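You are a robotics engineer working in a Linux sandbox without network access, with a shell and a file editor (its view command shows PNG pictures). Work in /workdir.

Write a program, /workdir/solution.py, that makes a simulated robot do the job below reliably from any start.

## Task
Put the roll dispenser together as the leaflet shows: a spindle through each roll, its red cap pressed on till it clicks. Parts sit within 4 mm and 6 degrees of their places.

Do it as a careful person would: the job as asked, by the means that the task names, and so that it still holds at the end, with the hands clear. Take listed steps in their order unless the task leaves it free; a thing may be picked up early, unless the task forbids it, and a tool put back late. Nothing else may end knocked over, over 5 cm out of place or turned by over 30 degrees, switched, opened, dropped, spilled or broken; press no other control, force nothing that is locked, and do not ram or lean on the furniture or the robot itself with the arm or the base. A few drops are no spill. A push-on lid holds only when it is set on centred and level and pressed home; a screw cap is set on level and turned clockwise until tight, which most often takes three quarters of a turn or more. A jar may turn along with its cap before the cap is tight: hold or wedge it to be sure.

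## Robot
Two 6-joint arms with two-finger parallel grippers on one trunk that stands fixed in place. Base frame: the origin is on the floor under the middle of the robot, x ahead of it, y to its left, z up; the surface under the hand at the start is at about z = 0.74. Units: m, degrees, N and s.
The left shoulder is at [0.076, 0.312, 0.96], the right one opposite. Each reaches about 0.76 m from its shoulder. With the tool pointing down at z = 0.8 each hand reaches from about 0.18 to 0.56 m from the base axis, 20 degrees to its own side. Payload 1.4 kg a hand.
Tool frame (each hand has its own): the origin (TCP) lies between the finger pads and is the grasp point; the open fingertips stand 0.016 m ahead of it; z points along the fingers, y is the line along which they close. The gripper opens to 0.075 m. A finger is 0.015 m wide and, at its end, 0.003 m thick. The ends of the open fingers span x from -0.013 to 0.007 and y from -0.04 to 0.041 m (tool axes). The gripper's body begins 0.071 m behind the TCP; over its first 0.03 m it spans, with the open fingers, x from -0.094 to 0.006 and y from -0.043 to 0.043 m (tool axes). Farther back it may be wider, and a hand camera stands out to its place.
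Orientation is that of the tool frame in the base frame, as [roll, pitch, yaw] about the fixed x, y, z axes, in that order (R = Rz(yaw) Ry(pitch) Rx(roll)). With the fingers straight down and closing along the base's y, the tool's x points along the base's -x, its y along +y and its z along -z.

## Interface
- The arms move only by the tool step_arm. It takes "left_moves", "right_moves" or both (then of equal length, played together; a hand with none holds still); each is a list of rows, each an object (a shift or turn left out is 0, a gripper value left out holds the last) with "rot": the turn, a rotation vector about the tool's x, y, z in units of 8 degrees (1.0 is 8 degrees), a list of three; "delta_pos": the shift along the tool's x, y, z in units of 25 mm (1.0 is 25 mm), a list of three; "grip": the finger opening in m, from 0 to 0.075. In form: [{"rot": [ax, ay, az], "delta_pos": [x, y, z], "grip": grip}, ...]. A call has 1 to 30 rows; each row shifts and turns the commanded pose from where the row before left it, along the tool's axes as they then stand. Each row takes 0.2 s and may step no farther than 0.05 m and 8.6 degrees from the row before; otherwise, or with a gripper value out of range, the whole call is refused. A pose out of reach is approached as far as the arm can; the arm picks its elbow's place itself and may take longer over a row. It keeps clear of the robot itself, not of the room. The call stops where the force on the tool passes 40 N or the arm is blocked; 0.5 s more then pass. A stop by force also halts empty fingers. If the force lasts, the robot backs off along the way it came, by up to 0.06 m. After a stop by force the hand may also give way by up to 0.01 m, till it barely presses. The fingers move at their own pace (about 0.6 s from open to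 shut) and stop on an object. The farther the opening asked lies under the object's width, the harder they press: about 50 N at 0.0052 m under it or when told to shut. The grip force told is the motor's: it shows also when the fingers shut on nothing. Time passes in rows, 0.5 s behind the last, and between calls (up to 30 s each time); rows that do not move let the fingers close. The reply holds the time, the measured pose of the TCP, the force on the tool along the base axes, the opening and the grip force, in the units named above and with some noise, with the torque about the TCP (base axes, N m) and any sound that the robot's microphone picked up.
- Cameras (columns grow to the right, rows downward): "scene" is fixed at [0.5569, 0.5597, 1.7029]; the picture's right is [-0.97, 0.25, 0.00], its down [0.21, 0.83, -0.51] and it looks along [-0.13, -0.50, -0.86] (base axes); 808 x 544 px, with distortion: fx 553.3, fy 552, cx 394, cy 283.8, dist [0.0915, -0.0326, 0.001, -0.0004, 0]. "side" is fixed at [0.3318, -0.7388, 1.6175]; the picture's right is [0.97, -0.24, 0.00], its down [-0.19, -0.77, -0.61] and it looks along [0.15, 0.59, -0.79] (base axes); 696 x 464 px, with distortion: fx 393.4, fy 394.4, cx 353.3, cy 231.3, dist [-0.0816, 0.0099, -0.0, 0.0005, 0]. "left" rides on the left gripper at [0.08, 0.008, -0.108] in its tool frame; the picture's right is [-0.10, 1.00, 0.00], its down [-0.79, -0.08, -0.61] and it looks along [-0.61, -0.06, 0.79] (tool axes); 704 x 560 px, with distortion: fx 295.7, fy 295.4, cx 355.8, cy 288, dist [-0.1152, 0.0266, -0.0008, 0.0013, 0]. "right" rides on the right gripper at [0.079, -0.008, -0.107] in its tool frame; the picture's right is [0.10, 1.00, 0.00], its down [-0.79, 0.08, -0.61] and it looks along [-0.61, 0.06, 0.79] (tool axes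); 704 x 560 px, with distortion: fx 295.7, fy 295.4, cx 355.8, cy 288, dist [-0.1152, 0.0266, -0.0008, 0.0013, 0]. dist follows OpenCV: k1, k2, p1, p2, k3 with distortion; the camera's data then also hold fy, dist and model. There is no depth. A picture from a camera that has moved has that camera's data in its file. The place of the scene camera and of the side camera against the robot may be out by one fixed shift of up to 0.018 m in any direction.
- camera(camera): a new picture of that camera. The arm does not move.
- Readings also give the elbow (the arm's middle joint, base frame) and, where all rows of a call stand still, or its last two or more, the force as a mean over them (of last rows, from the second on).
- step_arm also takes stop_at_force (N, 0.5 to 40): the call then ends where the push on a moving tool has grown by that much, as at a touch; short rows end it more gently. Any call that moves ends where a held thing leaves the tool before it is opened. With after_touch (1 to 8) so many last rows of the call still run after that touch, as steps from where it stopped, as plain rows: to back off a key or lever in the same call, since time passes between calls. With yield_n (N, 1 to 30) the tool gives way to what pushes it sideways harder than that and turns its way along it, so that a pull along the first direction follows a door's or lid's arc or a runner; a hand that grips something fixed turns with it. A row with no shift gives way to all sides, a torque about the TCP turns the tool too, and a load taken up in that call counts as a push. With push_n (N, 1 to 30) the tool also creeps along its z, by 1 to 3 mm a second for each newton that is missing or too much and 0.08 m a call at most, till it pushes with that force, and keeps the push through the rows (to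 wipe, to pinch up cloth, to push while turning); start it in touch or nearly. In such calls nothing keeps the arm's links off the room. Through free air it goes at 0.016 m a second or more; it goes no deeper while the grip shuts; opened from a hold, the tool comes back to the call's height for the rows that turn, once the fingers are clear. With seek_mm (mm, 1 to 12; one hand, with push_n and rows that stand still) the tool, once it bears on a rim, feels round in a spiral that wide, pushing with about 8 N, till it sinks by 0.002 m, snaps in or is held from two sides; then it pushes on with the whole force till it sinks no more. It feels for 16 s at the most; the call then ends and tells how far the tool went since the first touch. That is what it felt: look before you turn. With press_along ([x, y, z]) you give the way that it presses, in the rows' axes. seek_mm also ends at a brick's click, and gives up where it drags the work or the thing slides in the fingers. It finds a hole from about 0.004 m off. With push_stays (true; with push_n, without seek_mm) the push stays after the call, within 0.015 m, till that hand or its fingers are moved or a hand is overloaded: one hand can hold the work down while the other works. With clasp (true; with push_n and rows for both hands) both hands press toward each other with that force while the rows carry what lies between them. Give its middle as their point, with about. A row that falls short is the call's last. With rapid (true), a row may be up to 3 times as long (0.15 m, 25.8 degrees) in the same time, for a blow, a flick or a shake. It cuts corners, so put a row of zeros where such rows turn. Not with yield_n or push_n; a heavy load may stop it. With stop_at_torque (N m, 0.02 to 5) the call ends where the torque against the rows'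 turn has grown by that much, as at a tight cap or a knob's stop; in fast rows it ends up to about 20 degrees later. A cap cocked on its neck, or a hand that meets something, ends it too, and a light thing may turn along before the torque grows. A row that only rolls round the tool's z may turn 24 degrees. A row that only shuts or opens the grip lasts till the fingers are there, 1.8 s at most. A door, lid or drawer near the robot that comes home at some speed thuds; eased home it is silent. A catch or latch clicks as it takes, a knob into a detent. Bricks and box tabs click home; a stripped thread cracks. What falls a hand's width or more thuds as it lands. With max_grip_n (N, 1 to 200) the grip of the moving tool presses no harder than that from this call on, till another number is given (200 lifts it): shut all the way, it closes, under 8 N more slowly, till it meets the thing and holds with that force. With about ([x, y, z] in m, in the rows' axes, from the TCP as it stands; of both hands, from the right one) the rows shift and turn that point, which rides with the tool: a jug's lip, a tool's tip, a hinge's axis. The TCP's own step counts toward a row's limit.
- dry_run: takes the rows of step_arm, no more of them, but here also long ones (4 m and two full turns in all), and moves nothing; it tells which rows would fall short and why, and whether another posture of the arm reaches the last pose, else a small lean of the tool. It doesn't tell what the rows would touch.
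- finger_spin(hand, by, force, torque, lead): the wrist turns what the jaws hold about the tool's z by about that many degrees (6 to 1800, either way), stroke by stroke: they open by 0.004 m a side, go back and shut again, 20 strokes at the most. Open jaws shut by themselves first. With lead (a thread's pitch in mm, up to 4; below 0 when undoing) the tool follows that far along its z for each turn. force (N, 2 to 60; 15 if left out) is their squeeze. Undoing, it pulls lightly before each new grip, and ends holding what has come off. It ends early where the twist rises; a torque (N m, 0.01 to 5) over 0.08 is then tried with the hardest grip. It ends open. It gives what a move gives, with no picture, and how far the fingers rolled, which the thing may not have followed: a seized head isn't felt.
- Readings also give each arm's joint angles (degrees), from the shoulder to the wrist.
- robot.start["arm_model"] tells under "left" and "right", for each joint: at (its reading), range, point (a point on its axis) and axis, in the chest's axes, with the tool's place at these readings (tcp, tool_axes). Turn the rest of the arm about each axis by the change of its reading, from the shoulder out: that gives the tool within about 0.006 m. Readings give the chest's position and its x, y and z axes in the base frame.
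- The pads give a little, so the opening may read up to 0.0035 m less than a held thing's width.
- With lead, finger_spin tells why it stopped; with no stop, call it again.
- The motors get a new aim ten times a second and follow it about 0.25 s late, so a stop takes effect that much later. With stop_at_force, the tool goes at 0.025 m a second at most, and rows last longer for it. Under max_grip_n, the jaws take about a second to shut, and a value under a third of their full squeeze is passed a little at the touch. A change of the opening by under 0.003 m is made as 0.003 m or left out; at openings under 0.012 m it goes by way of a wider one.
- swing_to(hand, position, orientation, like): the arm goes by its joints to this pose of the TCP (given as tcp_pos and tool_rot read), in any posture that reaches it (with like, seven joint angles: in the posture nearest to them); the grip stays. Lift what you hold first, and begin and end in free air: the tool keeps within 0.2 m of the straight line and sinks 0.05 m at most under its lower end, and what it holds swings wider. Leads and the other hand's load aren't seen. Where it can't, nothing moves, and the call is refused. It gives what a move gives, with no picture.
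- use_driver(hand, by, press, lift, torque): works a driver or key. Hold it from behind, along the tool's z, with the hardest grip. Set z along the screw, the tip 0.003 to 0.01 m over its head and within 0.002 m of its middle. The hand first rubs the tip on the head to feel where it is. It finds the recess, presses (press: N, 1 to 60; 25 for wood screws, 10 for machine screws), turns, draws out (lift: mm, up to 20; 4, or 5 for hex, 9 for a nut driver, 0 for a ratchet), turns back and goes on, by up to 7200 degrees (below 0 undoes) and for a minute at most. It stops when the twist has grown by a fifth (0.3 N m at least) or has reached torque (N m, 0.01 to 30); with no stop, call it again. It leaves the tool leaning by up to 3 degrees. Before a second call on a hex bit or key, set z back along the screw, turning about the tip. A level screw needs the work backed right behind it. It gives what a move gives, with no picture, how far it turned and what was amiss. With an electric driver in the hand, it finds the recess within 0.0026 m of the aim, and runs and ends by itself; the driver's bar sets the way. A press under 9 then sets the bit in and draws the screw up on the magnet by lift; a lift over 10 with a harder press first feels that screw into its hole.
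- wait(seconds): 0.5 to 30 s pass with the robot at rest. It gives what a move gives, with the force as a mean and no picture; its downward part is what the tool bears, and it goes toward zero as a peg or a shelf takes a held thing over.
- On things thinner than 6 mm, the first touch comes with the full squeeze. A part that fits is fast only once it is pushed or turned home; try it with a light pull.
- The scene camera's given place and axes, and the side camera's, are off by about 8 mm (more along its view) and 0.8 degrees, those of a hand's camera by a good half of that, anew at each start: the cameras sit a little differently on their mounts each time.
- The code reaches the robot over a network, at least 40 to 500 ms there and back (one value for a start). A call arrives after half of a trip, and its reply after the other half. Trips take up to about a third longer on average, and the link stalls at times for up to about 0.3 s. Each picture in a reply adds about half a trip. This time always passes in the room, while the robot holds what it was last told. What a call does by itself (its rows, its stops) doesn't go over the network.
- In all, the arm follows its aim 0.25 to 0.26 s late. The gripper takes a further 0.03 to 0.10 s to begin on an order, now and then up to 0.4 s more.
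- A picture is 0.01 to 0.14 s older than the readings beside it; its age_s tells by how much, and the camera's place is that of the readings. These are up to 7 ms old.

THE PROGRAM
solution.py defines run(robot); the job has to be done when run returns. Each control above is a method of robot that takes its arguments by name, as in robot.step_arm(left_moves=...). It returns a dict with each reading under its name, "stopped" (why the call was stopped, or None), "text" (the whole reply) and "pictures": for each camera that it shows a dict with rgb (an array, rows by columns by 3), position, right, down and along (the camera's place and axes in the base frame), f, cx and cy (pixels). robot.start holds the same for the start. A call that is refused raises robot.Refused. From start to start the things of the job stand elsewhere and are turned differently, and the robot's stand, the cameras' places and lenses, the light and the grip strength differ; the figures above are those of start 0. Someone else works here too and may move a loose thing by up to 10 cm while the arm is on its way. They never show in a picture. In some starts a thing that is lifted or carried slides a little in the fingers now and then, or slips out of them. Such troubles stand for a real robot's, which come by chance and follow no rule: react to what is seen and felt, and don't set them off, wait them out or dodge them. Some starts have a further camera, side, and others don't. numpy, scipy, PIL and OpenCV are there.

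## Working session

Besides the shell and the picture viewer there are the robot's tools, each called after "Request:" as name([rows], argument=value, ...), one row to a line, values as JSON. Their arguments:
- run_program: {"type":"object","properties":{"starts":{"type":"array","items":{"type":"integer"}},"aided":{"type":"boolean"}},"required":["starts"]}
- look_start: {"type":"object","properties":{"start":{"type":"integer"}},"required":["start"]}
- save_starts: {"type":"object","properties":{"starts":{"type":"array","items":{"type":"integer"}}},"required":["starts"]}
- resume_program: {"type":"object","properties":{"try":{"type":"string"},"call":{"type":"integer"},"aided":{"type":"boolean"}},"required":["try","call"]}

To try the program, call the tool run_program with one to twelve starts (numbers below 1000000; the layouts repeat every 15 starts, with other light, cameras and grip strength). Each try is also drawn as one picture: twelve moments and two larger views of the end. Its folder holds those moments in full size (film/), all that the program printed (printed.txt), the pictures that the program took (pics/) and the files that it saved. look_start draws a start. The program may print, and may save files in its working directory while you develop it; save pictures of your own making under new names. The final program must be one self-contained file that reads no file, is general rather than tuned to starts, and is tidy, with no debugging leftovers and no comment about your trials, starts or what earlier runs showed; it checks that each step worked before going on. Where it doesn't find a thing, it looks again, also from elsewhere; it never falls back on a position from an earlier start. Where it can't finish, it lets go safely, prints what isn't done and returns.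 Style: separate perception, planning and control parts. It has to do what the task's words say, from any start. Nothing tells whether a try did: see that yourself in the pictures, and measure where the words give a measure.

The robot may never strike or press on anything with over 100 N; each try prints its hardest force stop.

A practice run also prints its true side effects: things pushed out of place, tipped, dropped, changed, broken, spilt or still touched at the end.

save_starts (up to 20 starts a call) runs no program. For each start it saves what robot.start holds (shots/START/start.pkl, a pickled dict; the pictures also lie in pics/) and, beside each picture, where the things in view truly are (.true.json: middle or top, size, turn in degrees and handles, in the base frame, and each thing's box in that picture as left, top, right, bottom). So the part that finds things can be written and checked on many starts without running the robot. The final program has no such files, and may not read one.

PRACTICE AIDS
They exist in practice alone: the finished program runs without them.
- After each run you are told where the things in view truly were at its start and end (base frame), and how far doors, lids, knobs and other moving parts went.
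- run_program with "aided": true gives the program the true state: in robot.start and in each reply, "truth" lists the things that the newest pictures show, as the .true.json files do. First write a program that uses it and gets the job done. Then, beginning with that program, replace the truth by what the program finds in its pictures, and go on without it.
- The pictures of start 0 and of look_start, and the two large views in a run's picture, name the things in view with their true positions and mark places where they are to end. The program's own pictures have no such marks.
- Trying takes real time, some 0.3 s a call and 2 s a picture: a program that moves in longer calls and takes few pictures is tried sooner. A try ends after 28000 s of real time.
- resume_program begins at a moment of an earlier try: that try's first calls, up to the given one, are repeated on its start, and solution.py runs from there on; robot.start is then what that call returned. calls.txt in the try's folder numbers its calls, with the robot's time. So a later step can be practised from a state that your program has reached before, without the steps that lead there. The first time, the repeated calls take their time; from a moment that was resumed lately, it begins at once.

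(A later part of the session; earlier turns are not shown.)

```bash
cd /workdir && cat t75.py; cat pv.py; grep -n "" runs/039_start175/trace.txt | sed -n 1,140p | cut -c1-200
```

```text
import pickle,sys,numpy as np
np.set_printoptions(precision=1,suppress=True,linewidth=200)
f=open(sys.argv[1]+'/log.pkl','rb');L=[]
while True:
    try:
        e=pickle.load(f); e[2].pop('pictures',None); L.append(e)
    except EOFError:break
for c in range(int(sys.argv[2]),int(sys.argv[3])+1):
    n,kw,r=L[c]
    if n=='camera':continue
    print(c,n,'t%.1f'%r['time'],*[(h[0],np.array(r[h+'_tcp_pos'])*1000,np.delete(r[h+'_joint angles'],2),np.array(r[h+'_wrist_force'])) for h in('left','right')].__repr__().replace('array','').split(),(r['stopped'] or '')[:110],r.get('heard') or '')
# pv.py run call,call,... [cols] [scale] -> v/a.png raw pictures from the log
from dev import *
import cv2
run=sys.argv[1]; calls=[int(c) for c in sys.argv[2].split(',')]
L=load_log(run); ims=[]
for c in calls:
    name,kw,r=L[c]
    im=np.ascontiguousarray(r['pictures'][kw['camera']]['rgb'][:,:,::-1]); cv2.putText(im,str(c),(5,20),0,0.6,(0,255,255),2); ims.append(im)
mont(ims,'v/a.png',int(sys.argv[3]) if len(sys.argv)>3 else 2,float(sys.argv[4]) if len(sys.argv)>4 else 1)
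1:  1 t9 park>retire>travel L n5 at[270 419 970] F[0 0 0] w75.0 lead[0 0 0 0 1 0] push0   
2:  2 t12 park>retire>travel R n13 at[ 268 -419  970] F[2 0 0] w75.0 lead[ 0  0 -1  0  0  0] push0   
3:3 LOOK scene by look_from_afar 0.7s frame:4,-6,0/1 green:3,-5,0/0 white:5,-4,0/0 brown:4,-5,0/1 bar:6,-7,0/0 s1:4,-8,0/0 c1:4,-4,0/-2 c2:3,-4,0/-180 c3:2,-4,0/0
4:4 LOOK side by look_from_afar 0.6s frame:5,-6,0/0 rest:(396,-6,740/-105) green:3,-5,0/0 white:6,-4,0/0 brown:4,-5,0/1 bar:6,-7,0/0 s1:4,-7,0/0 s2:3,-7,0/0 s3:4,-8,0/0 c1:4,-4,0/-2 c2:4,-4,0/-180 c3:
5:  5 t15 survey>go>travel R n3 at[ 358 -361  950] F[-2  1 -1] w75.0 lead[0 0 0 0 0 0] push0   
6:6 LOOK right by survey 0.7s frame:7,-4,0/1 rest:(399,-4,740/-105) bar:9,-4,0/0 s1:6,-5,1/0 s2:6,-5,0/0 s3:7,-5,0/0
7:  7 t18 survey>go>travel R n7 at[ 399 -120  930] F[-3  0 -2] w75.0 lead[0 0 0 0 0 0] push0   
8:8 LOOK right by survey 0.6s frame:6,-4,0/1 rest:8,-4,0/0 bar:8,-4,0/0 s2:7,-4,0/0 s3:7,-4,0/0
9:  9 t20 survey>go>travel L n3 at[359 360 950] F[-2  0 -1] w75.0 lead[0 0 0 0 0 0] push0   
10:10 LOOK left by survey 0.9s frame:5,-3,0/1 rest:7,-3,0/0 green:4,-1,0/0 white:6,0,0/0 brown:4,-1,0/1 bar:8,-3,0/0 s1:6,-3,0/0 s2:6,-3,0/0 s3:6,-3,0/0 c1:4,0,0/-2 c2:4,0,0/0
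11:  11 t23 park>retire>travel R n9 at[ 271 -419  969] F[0 0 0] w75.0 lead[0 0 0 0 0 0] push0   
12:  12 t25 survey>go>travel L n7 at[398 120 930] F[-2  1 -1] w75.0 lead[ 0  0  0 -1  0  0] push0   
13:13 LOOK left by survey 0.7s frame:5,-2,0/0 rest:6,-3,0/0 white:6,0,0/0 brown:4,-1,0/1 bar:7,-3,0/0 s1:6,-3,0/0 s2:6,-3,0/0 s3:6,-3,0/0 c1:4,0,0/-2
14:  14 t29 park>retire>travel L n10 at[271 419 969] F[2 0 1] w75.0 lead[0 0 0 0 0 0] push0   
15:15 LOOK scene by look_from_afar 0.4s frame:5,-2,0/1 green:3,-1,0/0 white:6,0,0/0 brown:4,-1,0/1 bar:8,-3,0/0 s1:5,-3,0/0 c1:4,0,0/-2 c2:4,0,-1/0 c3:2,0,0/0
16:16 LOOK side by look_from_afar 0.5s frame:5,-2,0/1 rest:(397,-2,740/-105) green:3,-1,0/0 white:6,0,0/0 brown:4,-1,0/1 bar:8,-3,0/0 s1:6,-3,0/0 s2:6,-3,0/0 s3:6,-3,0/0 c1:4,0,0/-2 c2:4,1,-1/0 c3:2,0
17:==== place_frame() after call 16 t29
18:==== place_frame() after call 16 t29
19:  17 t37 approach>go>travel L n13 at[348 282 846] F[0 0 0] w29.7 lead[0 0 0 0 0 1] push0   
20:18 LOOK left by confirm 0.5s frame:5,-2,0/0 white:6,0,0/0 brown:4,-1,0/1
21:  19 t39 close_in>descend>line L n3 at[350 279 810] F[0 2 2] w29.7 lead[0 0 0 0 0 0] push0   
22:  20 t41 close_in>descend>line L n3 at[349 282 779] F[0 0 1] w29.7 lead[0 0 0 0 0 0] push0   
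23:  21 t42 take>close_in>grip L n1 at[349 283 779] F[0 0 2] w8.0 lead[0 0 0 0 0 0] push0   
24:  22 t43 place_frame>slide_frame>exert L n2 at[351 282 780] F[-2 -1 -8] w8.0 lead[0 0 0 0 0 0] push8   
25:  24 t50 place_frame>slide_frame>line L n32 at[356 446 782] F[ 3  2 -5] w8.3 lead[ 0  1  0  3  2 -7] push8   
26:  25 t52 slide_frame>settle>line L n2 at[353 449 782] F[ 5 -1  1] w8.5 lead[ 0  1  1  5  3 -8] push8   
27:  26 t52 slide_frame>settle>line L n1 at[348 450 782] F[10  1  4] w8.3 lead[ 0  1  1  6  4 -7] push8   
28:  27 t53 slide_frame>settle>line L n1 at[343 449 782] F[7 1 2] w8.0 lead[ 0  1  1  6  4 -6] push8   
29:  28 t54 place_frame>slide_frame>exert L n2 at[341 449 781] F[8 0 9] w8.0 lead[ 0  1  1  6  4 -6] push0   
30:  29 t55 place_frame>slide_frame>line L n3 at[346 450 782] F[5 4 9] w8.0 lead[ 0  0  0  0  0 -1] push0   
31:  30 t56 slide_frame>let_go>grip L n1 at[344 449 780] F[0 0 1] w30.0 lead[ 0  0  0  0  0 -1] push0   
32:  31 t58 let_go>back_off>line L n5 at[344 449 845] F[2 1 0] w30.0 lead[0 0 0 0 0 0] push0   
33:32 LOOK left by confirm 0.8s frame:2,-1,0/0 rest:(396,-2,740/-105) green:2,0,0/0 brown:2,0,0/1 s1:5,-1,0/0 s2:5,-2,0/0 s3:5,-3,0/0 c1:3,1,0/-1 c2:2,2,0/0 c3:0,0,0/0
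34:==== seat_roll(0,) after call 32 t58
35:  33 t60 approach>go>travel L n5 at[373 569 836] F[-3 -3  0] w58.0 lead[0 0 0 0 0 0] push0   
36:34 LOOK left by confirm 0.5s frame:2,-1,0/0 green:2,-1,0/0 brown:2,0,0/1 c3:0,0,0/0
37:  35 t62 close_in>descend>line L n3 at[373 567 801] F[0 0 0] w58.0 lead[0 0 0 0 0 0] push0   
38:  36 t64 close_in>descend>line L n3 at[373 569 770] F[0 0 2] w58.0 lead[0 0 0 0 0 0] push0   
39:  37 t65 take>close_in>grip L n1 at[373 569 768] F[-2 -1  0] w43.7 lead[0 0 0 0 0 0] push0   
40:  38 t67 fetch>lift>line L n5 at[372 569 825] F[ 1  0 -2] w43.7 lead[0 0 0 0 0 0] push0 on frame [-172.2  -52.6   78.9] [-283.1   89.2   78.7]  
41:  39 t71 line_up>go>travel L n18 at[429 340 836] F[-2  1 -1] w43.7 lead[0 0 0 0 0 0] push0 on frame [-89.2  73.9  89.9] [90.8 75.  89.8]  
42:40 LOOK left by line_up 0.4s frame:2,-1,0/0 green:2,-2,0/1
43:  41 t73 settle_load>settle>line L n1 at[432 343 833] F[ 1  0 -1] w43.7 lead[0 0 0 0 0 0] push0 on frame [-91.   77.2  87.3] [89.  77.3 87.4]  
44:  42 t74 settle_load>settle>line L n1 at[431 342 832] F[ 2  0 -1] w43.7 lead[0 0 0 0 0 0] push0 on frame [-90.3  76.4  86.1] [89.7 75.8 86.2]  
45:  43 t74 settle_load>settle>line L n1 at[431 341 833] F[ 1  0 -2] w43.7 lead[0 0 0 0 0 0] push0 on frame [-89.3  76.9  87.2] [90.6 76.1 87.3]  
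46:  44 t76 method>seat_roll>line L n3 at[431 342 808] F[ 0 -1  0] w43.7 lead[0 0 0 0 0 0] push0 on frame [-90.2  76.8  61.9] [89.8 76.3 62.1]  
47:  45 t77 method>seat_roll>line L n2 at[430 341 791] F[ 0  0 -1] w43.7 lead[0 0 0 0 0 0] push0 on frame [-89.6  75.2  44.9] [90.4 75.9 45. ]  
48:  46 t78 method>seat_roll>line L n2 at[430 341 782] F[0 0 0] w43.7 lead[0 0 0 0 0 0] push0 on frame [-89.7  75.4  35.8] [90.3 76.1 35.9]  
49:  47 t79 leave>let_go>grip L n1 at[427 342 781] F[ 1 -2  3] w52.5 lead[ 0  0  0 -1  0  0] push0   
50:  48 t80 let_go>back_off>line L n5 at[427 340 844] F[-1  0 -1] w52.7 lead[0 0 0 0 0 0] push0   
51:49 LOOK left by confirm 0.4s frame:2,-1,0/0 green:2,-2,-1/0
52:==== seat_roll(1,) after call 49 t80
53:  50 t86 approach>go>travel L n12 at[595 538 825] F[-4 -2  1] w57.8 lead[ 0  0 -1  0  0  0] push0   
54:51 LOOK left by confirm 0.4s white:4,1,0/0 brown:2,0,0/1 c1:2,1,0/-1
55:  52 t88 close_in>descend>line L n3 at[612 557 798] F[-6 -2  1] w57.8 lead[0 0 0 0 0 0] push0   
56:  53 t88 descend>settle>line L n1 at[611 556 796] F[-3 -1  0] w57.8 lead[ 0  0 -1  1  0  0] push0   
57:  54 t90 close_in>descend>line L n4 at[626 565 773] F[-4 -1  1] w57.8 lead[ 0  0 -1  1  0  0] push0   
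58:  55 t91 descend>settle>line L n1 at[625 564 771] F[2 0 2] w57.5 lead[ 0  1 -1  1  0  0] push0   
59:  56 t92 take>close_in>grip L n1 at[625 565 769] F[-6 -2  0] w43.7 lead[0 0 0 0 0 0] push0   
60:  58 t97 carry>lift>line L n5 at[624 564 828] F[4 2 0] w0.0 lead[0 0 0 0 0 0] push0   
61:TROUBLE Trouble('the white roll is no longer in the left hand') ['attempt', 'method', 'seat_roll', 'fetch', 'shift', 'carry', 'lift', 'line', 'play', 'play', 'check_loads']
62:  59 t98 attempt>empty_hand>exert L n1 at[624 564 828] F[3 1 0] w0.0 lead[0 0 0 0 0 0] push0   
63:  60 t99 attempt>empty_hand>exert R n1 at[ 270 -419  970] F[-1  0  1] w75.0 lead[0 0 0 0 0 0] push0   
64:  61 t102 park>retire>travel L n13 at[272 421 969] F[0 0 0] w0.0 lead[0 0 0 1 0 0] push0   
65:62 LOOK scene by take_stock 0.7s frame:2,-1,0/0 green:3,-2,-1/0 white:3,2,0/0 brown:2,0,0/1 bar:7,-2,0/0 s1:4,-2,0/0 c1:3,2,0/-179 c2:2,2,0/0 c3:0,0,0/0
66:63 LOOK side by take_stock 0.4s frame:2,-1,0/0 rest:(396,-2,740/-105) green:3,-2,-1/0 white:3,2,0/0 brown:2,0,0/1 bar:7,-2,0/0 s1:5,-2,0/0 s2:4,-2,0/0 s3:5,-3,0/0 c1:2,1,0/-180 c2:2,2,0/0 c3:0,0,0/
67:==== look_for_fallen('white roll',) after call 63 t102
68:64 LOOK scene by look_from_afar 0.7s frame:3,-1,0/0 green:3,-2,-1/0 white:3,2,0/0 brown:2,0,0/1 bar:7,-2,0/0 s1:4,-2,0/0 c1:3,2,0/-180 c2:2,2,0/0 c3:0,0,0/0
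69:65 LOOK side by look_from_afar 0.7s frame:3,-1,0/0 rest:(396,-2,740/-105) green:3,-2,-1/0 white:3,2,0/0 brown:2,0,0/1 bar:7,-2,0/0 s1:5,-2,0/0 s2:4,-2,0/0 s3:5,-3,0/0 c1:2,1,0/-180 c2:2,2,0/0 c3:0,
70:  66 t109 look_at>go>travel L n17 at[596 518 963] F[ 5  3 -1] w75.0 lead[0 0 1 0 0 0] push0   
71:67 LOOK left by look_at 3.5s frame:3,-1,0/0 green:3,-2,-1/0 white:3,2,1/0 brown:2,0,0/1 c1:2,2,0/-180
72:==== seat_roll(1,) after call 67 t109
73:  68 t120 approach>go>travel L n18 at[563 630 823] F[0 0 0] w54.2 lead[0 0 0 0 0 0] push0   
74:69 LOOK left by confirm 0.5s white:2,2,1/0 brown:2,0,0/1 c1:2,2,0/-180 c2:2,2,0/0
75:  70 t122 close_in>descend>line L n3 at[584 643 791] F[-4 -2  1] w54.2 lead[0 0 0 0 0 0] push0   
76:  71 t123 close_in>descend>line L n4 at[601 652 769] F[-5 -3  1] w54.2 lead[0 0 0 1 0 0] push0   
77:  72 t125 take>close_in>grip L n1 at[601 653 768] F[-4 -2 -1] w43.7 lead[0 0 0 0 0 0] push0   
78:  73 t126 carry>lift>line L n5 at[594 648 818] F[ 3  2 -3] w43.7 lead[ 0  0  0 -1  0  0] push0   
79:  74 t132 lay_down>go>travel L n14 at[267 646 821] F[-2 -4  1] w43.7 lead[ 0  1 -1  0  0  0] push0 on frame [-218.2   64.3   73.5] [-309.   -91.1   75. ]  
80:75 LOOK left by lay_down 0.8s frame:3,-1,0/0 rest:(396,-2,740/-105) green:3,-2,0/0 white:4,-3,24/0 brown:2,-1,0/1 bar:7,-2,-1/0 s1:5,-2,0/0 s2:5,-2,0/0 s3:5,-3,0/0 c1:1,2,0/-178 c2:2,2,0/0 c3:0,0,0
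81:  76 t134 carry>lay_down>line L n3 at[271 644 777] F[0 0 0] w43.7 lead[0 0 0 0 0 0] push0 on frame [-215.5   67.7   35.6] [-306.3  -87.6   35.1]  
82:  77 t135 carry>lay_down>line L n2 at[270 642 767] F[-1 -1  8] w43.7 lead[0 1 0 0 1 0] push0 on frame [-214.4   67.2   27.2] [-304.9  -88.4   24.5]  
83:  78 t136 lay_down>let_go>grip L n1 at[269 642 764] F[0 0 1] w57.8 lead[0 1 0 1 1 0] push0   
84:  79 t138 let_go>back_off>line L n5 at[237 660 814] F[ 0  1 -1] w57.8 lead[0 0 0 0 0 0] push0   
85:80 LOOK left by confirm 1.0s frame:2,-2,0/0 rest:(396,-2,740/-105) green:3,-2,0/0 white:1,-1,0/0 brown:2,-1,0/1 bar:7,-2,-1/0 s1:5,-2,0/0 s2:5,-2,0/0 s3:5,-3,0/0 c1:1,1,0/-178 c2:2,2,0/0 c3:-1,0,0/
86:  81 t145 approach>go>travel L n24 at[344 601 836] F[ 0 -1  0] w57.8 lead[0 0 0 0 0 0] push0   
87:82 LOOK left by confirm 0.5s frame:2,-2,0/0 white:0,-1,0/0 brown:2,-1,0/1 c2:2,2,0/0 c3:0,0,0/0
88:  83 t147 close_in>descend>line L n3 at[346 603 803] F[0 0 1] w57.8 lead[0 0 0 0 0 0] push0   
89:  84 t148 descend>settle>line L n1 at[343 602 799] F[-1 -2  0] w57.8 lead[0 1 0 0 0 0] push0   
90:  85 t149 close_in>descend>line L n3 at[343 602 770] F[-2 -2  0] w57.8 lead[0 0 0 0 0 0] push0   
91:  86 t151 take>close_in>grip L n1 at[344 603 770] F[-1  0  2] w44.0 lead[0 0 0 0 0 0] push0   
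92:  87 t152 fetch>lift>line L n5 at[343 602 826] F[ 1  0 -2] w44.0 lead[0 0 0 0 0 0] push0 on frame [-216.5   67.5   78.8] [-306.9  -88.1   79.1]  
93:  89 t160 line_up>go>travel L n32 at[371 340 838] F[-1  0  0] w44.0 lead[0 0 0 0 0 0] push0 on frame [-89.6  16.9  90.3] [90.4 17.1 90.4]  
94:90 LOOK left by line_up 0.4s frame:2,-2,0/0 green:3,-2,0/0 white:3,-3,0/1
95:  91 t161 settle_load>settle>line L n1 at[370 341 835] F[-2  0 -1] w44.0 lead[0 0 0 0 0 0] push0 on frame [-90.3  15.8  86.2] [89.7 16.1 86.2]  
96:  92 t163 method>seat_roll>line L n3 at[371 340 808] F[ 1  0 -2] w44.0 lead[0 0 0 0 0 0] push0 on frame [-89.9  16.8  59.3] [90.1 16.7 59.6]  
97:  93 t164 method>seat_roll>line L n2 at[371 341 794] F[-1  0 -1] w44.0 lead[0 0 0 0 1 0] push0 on frame [-90.2  16.4  44.9] [89.8 16.3 45.2]  
98:  94 t165 method>seat_roll>line L n2 at[370 341 784] F[ 0  0 -1] w44.0 lead[0 0 0 0 1 0] push0 on frame [-90.   15.7  35.7] [90.  15.6 36. ]  
99:  95 t165 leave>let_go>grip L n1 at[370 340 784] F[0 0 1] w53.0 lead[0 0 0 0 0 0] push0   
100:  96 t167 let_go>back_off>line L n5 at[372 339 848] F[ 0  1 -1] w53.0 lead[0 0 0 0 0 0] push0   
101:97 LOOK left by confirm 0.7s frame:2,-2,0/0 green:3,-3,-1/0 white:2,-3,0/0
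102:==== seat_roll(2,) after call 97 t167
103:  98 t170 approach>go>travel L n7 at[509 545 836] F[-4 -1  0] w58.0 lead[ 0  0  0  0 -1  0] push0   
104:99 LOOK left by confirm 0.5s frame:2,-2,0/0 white:2,-2,0/0 brown:2,-1,0/1
105:  100 t172 close_in>descend>line L n3 at[513 547 800] F[-1 -2  2] w58.0 lead[0 0 0 0 0 0] push0   
106:  101 t173 close_in>descend>line L n3 at[515 547 770] F[0 0 0] w58.0 lead[0 0 0 0 0 0] push0   
107:  102 t175 take>close_in>grip L n1 at[515 547 769] F[-1  1  1] w44.2 lead[0 0 0 0 0 0] push0   
108:  103 t176 fetch>lift>line L n5 at[514 545 824] F[ 0  0 -2] w44.2 lead[0 0 0 0 0 0] push0 on frame [-114.1  171.    76.7] [-293.1  151.8   76.6]  
109:  104 t182 line_up>go>travel L n23 at[312 341 836] F[-1  0  0] w44.2 lead[0 0 0 1 0 0] push0 on frame [-90.9 -42.   88.7] [ 89.1 -42.6  87.9]  
110:105 LOOK left by line_up 0.6s frame:2,-2,0/0 green:3,-1,-1/0 white:2,-1,0/0 brown:2,-2,0/0
111:  106 t183 settle_load>settle>line L n1 at[311 341 835] F[-2  0 -2] w44.2 lead[0 0 0 1 0 0] push0 on frame [-89.4 -43.1  86.4] [ 90.6 -42.1  87. ]  
112:  107 t184 settle_load>settle>line L n1 at[311 341 835] F[ 2  0 -2] w44.2 lead[0 0 0 1 0 0] push0 on frame [-89.3 -43.7  87.3] [ 90.7 -42.6  87.6]  
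113:  108 t185 settle_load>settle>line L n1 at[311 341 836] F[ 1  1 -2] w44.2 lead[ 0  0  0  0  0 -1] push0 on frame [-89.9 -43.6  88.3] [ 90.1 -43.4  87.3]  
114:  109 t186 method>seat_roll>line L n3 at[309 342 808] F[0 0 1] w44.2 lead[0 0 0 0 0 0] push0 on frame [-91.  -44.7  60.5] [ 89.  -45.5  59.8]  
115:  110 t187 method>seat_roll>line L n2 at[310 341 792] F[0 0 0] w44.2 lead[ 0  0  0  1 -1  0] push0 on frame [-90.3 -44.2  44.9] [ 89.7 -44.9  44.2]  
116:  111 t188 method>seat_roll>line L n2 at[310 342 784] F[0 0 0] w44.2 lead[ 0  0  0  1 -1  0] push0 on frame [-90.9 -44.1  36. ] [ 89.1 -44.2  35.4]  
117:  112 t189 leave>let_go>grip L n1 at[311 340 784] F[1 0 0] w53.2 lead[0 0 0 0 0 0] push0   
118:  113 t191 let_go>back_off>line L n5 at[312 340 846] F[ 0  0 -1] w53.2 lead[0 0 0 1 0 0] push0   
119:114 LOOK left by confirm 0.4s frame:2,-2,0/0 green:3,-1,-1/0 white:2,-1,0/0 brown:2,-2,0/0
120:==== fit_spindle() after call 114 t191
121:  115 t194 approach>go>travel R n11 at[ 294 -160  822] F[ 0  0 -1] w44.0 lead[0 0 1 0 0 0] push0   
122:116 LOOK right by confirm 0.5s frame:2,-2,0/0 rest:5,-3,0/0 green:3,-1,-1/0 s1:4,-2,0/0 s2:4,-2,0/0 s3:5,-2,0/0 c1:1,1,0/-178
123:  117 t196 close_in>descend>line R n3 at[ 295 -141  793] F[ 0 -1  2] w44.0 lead[ 0  0  1 -1  0  0] push0   
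124:  118 t197 close_in>descend>line R n3 at[ 300 -126  766] F[-1 -1  1] w44.0 lead[ 0  0  0 -1  0 -1] push0   
125:  119 t198 descend>settle>line R n1 at[ 303 -125  766] F[-2  0  2] w44.0 lead[ 0  0  0  0  0 -1] push0   
126:  120 t199 descend>settle>line R n1 at[ 301 -125  766] F[ 2 -1 -1] w44.0 lead[0 0 0 0 0 0] push0   
127:  121 t200 take>close_in>grip R n1 at[ 301 -125  766] F[ 0  0 -1] w26.7 lead[0 0 0 0 0 0] push0   
128:  122 t202 fetch>lift>line R n5 at[ 299 -126  825] F[ 0  0 -2] w26.7 lead[0 0 0 0 0 0] push0   
129:  123 t206 watch_tip>go>travel L n16 at[360 380 919] F[-3 -2 -1] w75.0 lead[ 0  0  0  1  0 -1] push0   
130:  124 t206 line_up>go>travel R n2 at[313 -52 827] F[-1 -1  0] w26.7 lead[0 0 0 0 1 1] push0 on frame [126.1 -39.1  79.2] [370.1 -42.7  81.3]  
131:125 LOOK left by line_up 0.8s frame:2,-2,0/0 rest:5,-3,0/0 green:3,-2,-1/0 white:2,-2,0/0 brown:2,-2,0/0 bar:7,-3,-1/0 s1:4,-2,0/-9 s2:4,-2,0/0 s3:5,-2,0/0
132:  126 t208 settle_load>settle>line R n1 at[311 -52 824] F[-1  0 -1] w26.7 lead[0 0 0 0 1 1] push0 on frame [126.1 -44.7  77.5] [370.1 -44.9  78.4]  
133:  127 t209 settle_load>settle>line R n1 at[313 -50 825] F[-3 -1  0] w26.7 lead[0 0 0 0 1 1] push0 on frame [123.6 -43.8  79.7] [367.6 -43.4  79.8]  
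134:  128 t210 settle_load>settle>line R n1 at[312 -52 824] F[0 1 0] w26.7 lead[0 0 0 0 1 0] push0 on frame [125.3 -45.2  78.2] [369.3 -44.7  78.7]  
135:  129 t212 watch_tip>go>travel L n4 at[314 284 989] F[3 1 1] w75.0 lead[0 0 0 1 0 0] push0   
136:130 LOOK left by line_up 0.8s frame:2,-2,0/0 rest:5,-3,0/0 green:3,-2,-1/0 white:2,-2,0/0 brown:3,-2,0/0 bar:7,-3,-1/0 s1:5,-3,0/-1 s2:4,-2,0/0 s3:5,-2,0/0
137:  131 t213 settle_load>settle>line R n1 at[312 -51 824] F[ 1  1 -2] w26.7 lead[ 0  0  0 -1  1  0] push0 on frame [125.7 -45.1  78.3] [369.7 -44.4  79.1]  
138:  132 t215 enter>slide>line R n4 at[313 -50 791] F[-1 -1  0] w26.7 lead[ 0  0  0 -1  0  0] push0 on frame [124.1 -44.8  46.2] [368.1 -43.6  46.1]  
139:  133 t216 settle_load>settle>line R n1 at[312 -51 789] F[0 0 0] w26.7 lead[ 0  0  1 -1  0  0] push0 on frame [124.9 -45.3  43.9] [368.9 -44.3  44.3]  
140:  134 t217 enter>slide>line R n4 at[311 -32 789] F[-2 -1  0] w26.7 lead[0 0 0 0 0 0] push0 on frame [106.1 -44.5  43.8] [350.1 -45.1  43.7]  
```

```bash
cd /workdir && cat runs/039_start175/printed.txt | cut -c1-300 | tail -30; python3 t75.py runs/039_start175 160 182 | cut -c1-220
```

```text
Setback Trouble('the white roll is no longer in the left hand') call 58
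The dispenser is put together.
160 step_arm t252.5 [('l', ([415.9, 380.7, 914.9]), ([-23.7, 22.7, 94.3, 58.7, 54.2, -53.3]), ([-0.9, -0.7, -1.1])), ('r', ([366. , -51.8, 815.1]), ([ 26.5, 26.7, 118.2, 13.5, 47.7, -52.6]), ([ 0.4, 0.4, -1. ]))]  
161 step_arm t253.3 [('l', ([415.9, 380.7, 914.9]), ([-23.7, 22.7, 94.3, 58.7, 54.2, -53.3]), ([-1.6, -0.1, 0.2])), ('r', ([368.3, -49.9, 817. ]), ([ 26.5, 26.7, 117.8, 13.6, 47.7, -52.3]), ([-0.1, 0.4, -1.2]))]  
162 step_arm t255.5 [('l', ([376.2, 322.8, 964.4]), ([-19.8, 22.1, 88.1, 75.3, 57.5, -6.2]), ([1.5, 1.4, 1.1])), ('r', ([368.4, -49.9, 817.1]), ([ 26.5, 26.7, 117.7, 13.6, 47.7, -52.3]), ([-0.2, 0.3, -0.6]))]  
163 step_arm t256.3 [('l', ([376. , 322.7, 964.4]), ([-19.7, 22.1, 88.1, 75.4, 57.5, -6.2]), ([2.1, 1.8, 0.1])), ('r', ([367.4, -49.4, 817.4]), ([ 26.6, 26.6, 117.8, 13.6, 47.6, -52. ]), ([ 0.6, 0.3, -0.2]))]  
165 step_arm t258.0 [('l', ([376. , 322.7, 964.4]), ([-19.7, 22.1, 88.1, 75.4, 57.5, -6.2]), ([ 1. , 2. , -0.1])), ('r', ([366.1, -50.6, 817.3]), ([ 26.5, 26.4, 118.1, 13.7, 47.6, -52.1]), ([ 2.6, 0.8, -1.5]))]  
166 step_arm t258.8 [('l', ([375.9, 322.7, 964.4]), ([-19.7, 22.1, 88.1, 75.4, 57.5, -6.2]), ([1.7, 1. , 0. ])), ('r', ([365.8, -50.6, 816.8]), ([ 26.6, 26.5, 118. , 13.9, 47.8, -52.4]), ([-0.7, -0.3, -1.2]))]  
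167 step_arm t260.2 [('l', ([375.9, 322.7, 964.4]), ([-19.7, 22.1, 88.1, 75.4, 57.5, -6.2]), ([ 0.2, 2. , -0.1])), ('r', ([364.9, -50.6, 782.3]), ([ 26.7, 31.9, 119.7, 7. , 47.8, -52.3]), ([-1.2, -0.9, 0.3]))]  
168 step_arm t261.2 [('l', ([375.9, 322.7, 964.4]), ([-19.7, 22.1, 88.1, 75.4, 57.5, -6.2]), ([1.7, 1.5, 0. ])), ('r', ([367.4, -51.3, 781.2]), ([ 26.5, 32.1, 119.8, 6.3, 47.9, -52.3]), ([-0.7, -0.2, 0.3]))]  
169 step_arm t262.1 [('l', ([375.9, 322.7, 964.4]), ([-19.7, 22.1, 88.2, 75.4, 57.5, -6.2]), ([1.3, 0.7, 0.3])), ('r', ([366.4, -50.6, 781. ]), ([ 26.6, 32.1, 119.8, 6.3, 48. , -52.2]), ([-1.9, -0.4, -0.5]))]  
170 step_arm t263.5 [('l', ([375.8, 322.7, 964.4]), ([-19.7, 22.1, 88.2, 75.4, 57.5, -6.2]), ([ 1. , 1. , -0.1])), ('r', ([364.9, -33.6, 781. ]), ([ 29. , 33.1, 118.3, 5.2, 48.6, -49.2]), ([-2.7, -1.1, 0.5]))]  
171 step_arm t264.7 [('l', ([375.8, 322.7, 964.4]), ([-19.7, 22.1, 88.2, 75.4, 57.5, -6.2]), ([0.3, 0.3, 0.8])), ('r', ([368.1, -29.2, 783.5]), ([ 30.2, 33.4, 115.7, 8.3, 50.8, -49.5]), ([-1. , -1.3, -0.1]))]  
172 step_arm t265.7 [('l', ([375.8, 322.7, 964.4]), ([-19.7, 22.1, 88.2, 75.4, 57.5, -6.2]), ([ 0.9, 1.6, -0.3])), ('r', ([367.5, -20.2, 783.8]), ([ 31.5, 33.9, 114.6, 8.2, 51.6, -48. ]), ([-0.4, -0.3, 1. ]))]  
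173 step_arm t266.9 [('l', ([375.8, 322.7, 964.4]), ([-19.7, 22.1, 88.2, 75.4, 57.6, -6.2]), ([ 1.1, 0.3, -0.5])), ('r', ([367.1, -6.6, 781.7]), ([ 33.3, 35.2, 113. , 7.3, 52.5, -45.9]), ([-1.5, -1.8, 0.8]))]  
174 step_arm t268.3 [('l', ([375.8, 322.6, 964.5]), ([-19.7, 22.1, 88.2, 75.4, 57.6, -6.2]), ([2. , 1.1, 0.4])), ('r', ([367.7, 34.9, 780.6]), ([ 38.1, 39.3, 106.1, 7.5, 54.3, -40.6]), ([-2.3, -1.2, 1.4]))]  
175 step_arm t269.9 [('l', ([375.8, 322.6, 964.5]), ([-19.7, 22.1, 88.2, 75.4, 57.6, -6.2]), ([ 1.1, 0.1, -0.1])), ('r', ([367.2, 91.3, 779.7]), ([ 43.8, 45.2, 95.9, 8.3, 57.1, -34.3]), ([-2.1, -3.7, 1.4]))]  
176 step_arm t271.7 [('l', ([375.8, 322.6, 964.5]), ([-19.7, 22. , 88.2, 75.4, 57.6, -6.2]), ([ 1.5, 1.5, -0.4])), ('r', ([369.2, 160.7, 779.7]), ([ 49.5, 54.7, 77.5, 14.4, 60.1, -28.6]), ([-3.3, -4.1, 1.7]))]  
177 step_arm t272.5 [('l', ([375.8, 322.6, 964.5]), ([-19.7, 22. , 88.2, 75.4, 57.6, -6.2]), ([ 0.8, -0.1, 0. ])), ('r', ([369.7, 161.9, 780.3]), ([ 49.4, 54.6, 78.1, 13.2, 59.8, -28.6]), ([1.5, 1.1, 1.2]))]  
178 step_arm t274.1 [('l', ([375.8, 322.6, 964.5]), ([-19.7, 22. , 88.2, 75.4, 57.6, -6.2]), ([ 0.3, -0.1, 0.4])), ('r', ([369. , 177.4, 780.3]), ([ 50.7, 57.3, 72.5, 16.1, 60.8, -28.1]), ([-1.7, -5. , 2. ]))]  
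179 step_arm t275.3 [('l', ([375.7, 322.7, 964.5]), ([-19.7, 22. , 88.2, 75.4, 57.6, -6.2]), ([ 0.9, 0.2, -0.7])), ('r', ([367.6, 180.8, 780.2]), ([ 51. , 59.1, 68.4, 20.2, 60.8, -27.8]), ([ -3.7, -15. , 10.9]))]  
180 step_arm t276.9 [('l', ([375.7, 322.6, 964.5]), ([-19.7, 22. , 88.2, 75.4, 57.6, -6.2]), ([1.4, 1.3, 0.6])), ('r', ([371.9, 162.7, 779.9]), ([ 49.3, 55.2, 76.8, 14.2, 59.9, -28.9]), ([ 2. , 3.2, -0.7]))]  
182 step_arm t279.5 [('l', ([375.7, 322.7, 964.6]), ([-19.7, 22. , 88.2, 75.4, 57.6, -6.2]), ([ 1.1, -0.2, -0.6])), ('r', ([370.5, 158. , 779.6]), ([ 49. , 53.9, 79.8, 11.7, 59.5, -28.8]), ([ 2.6, 4.4, -0.4]))]  
```

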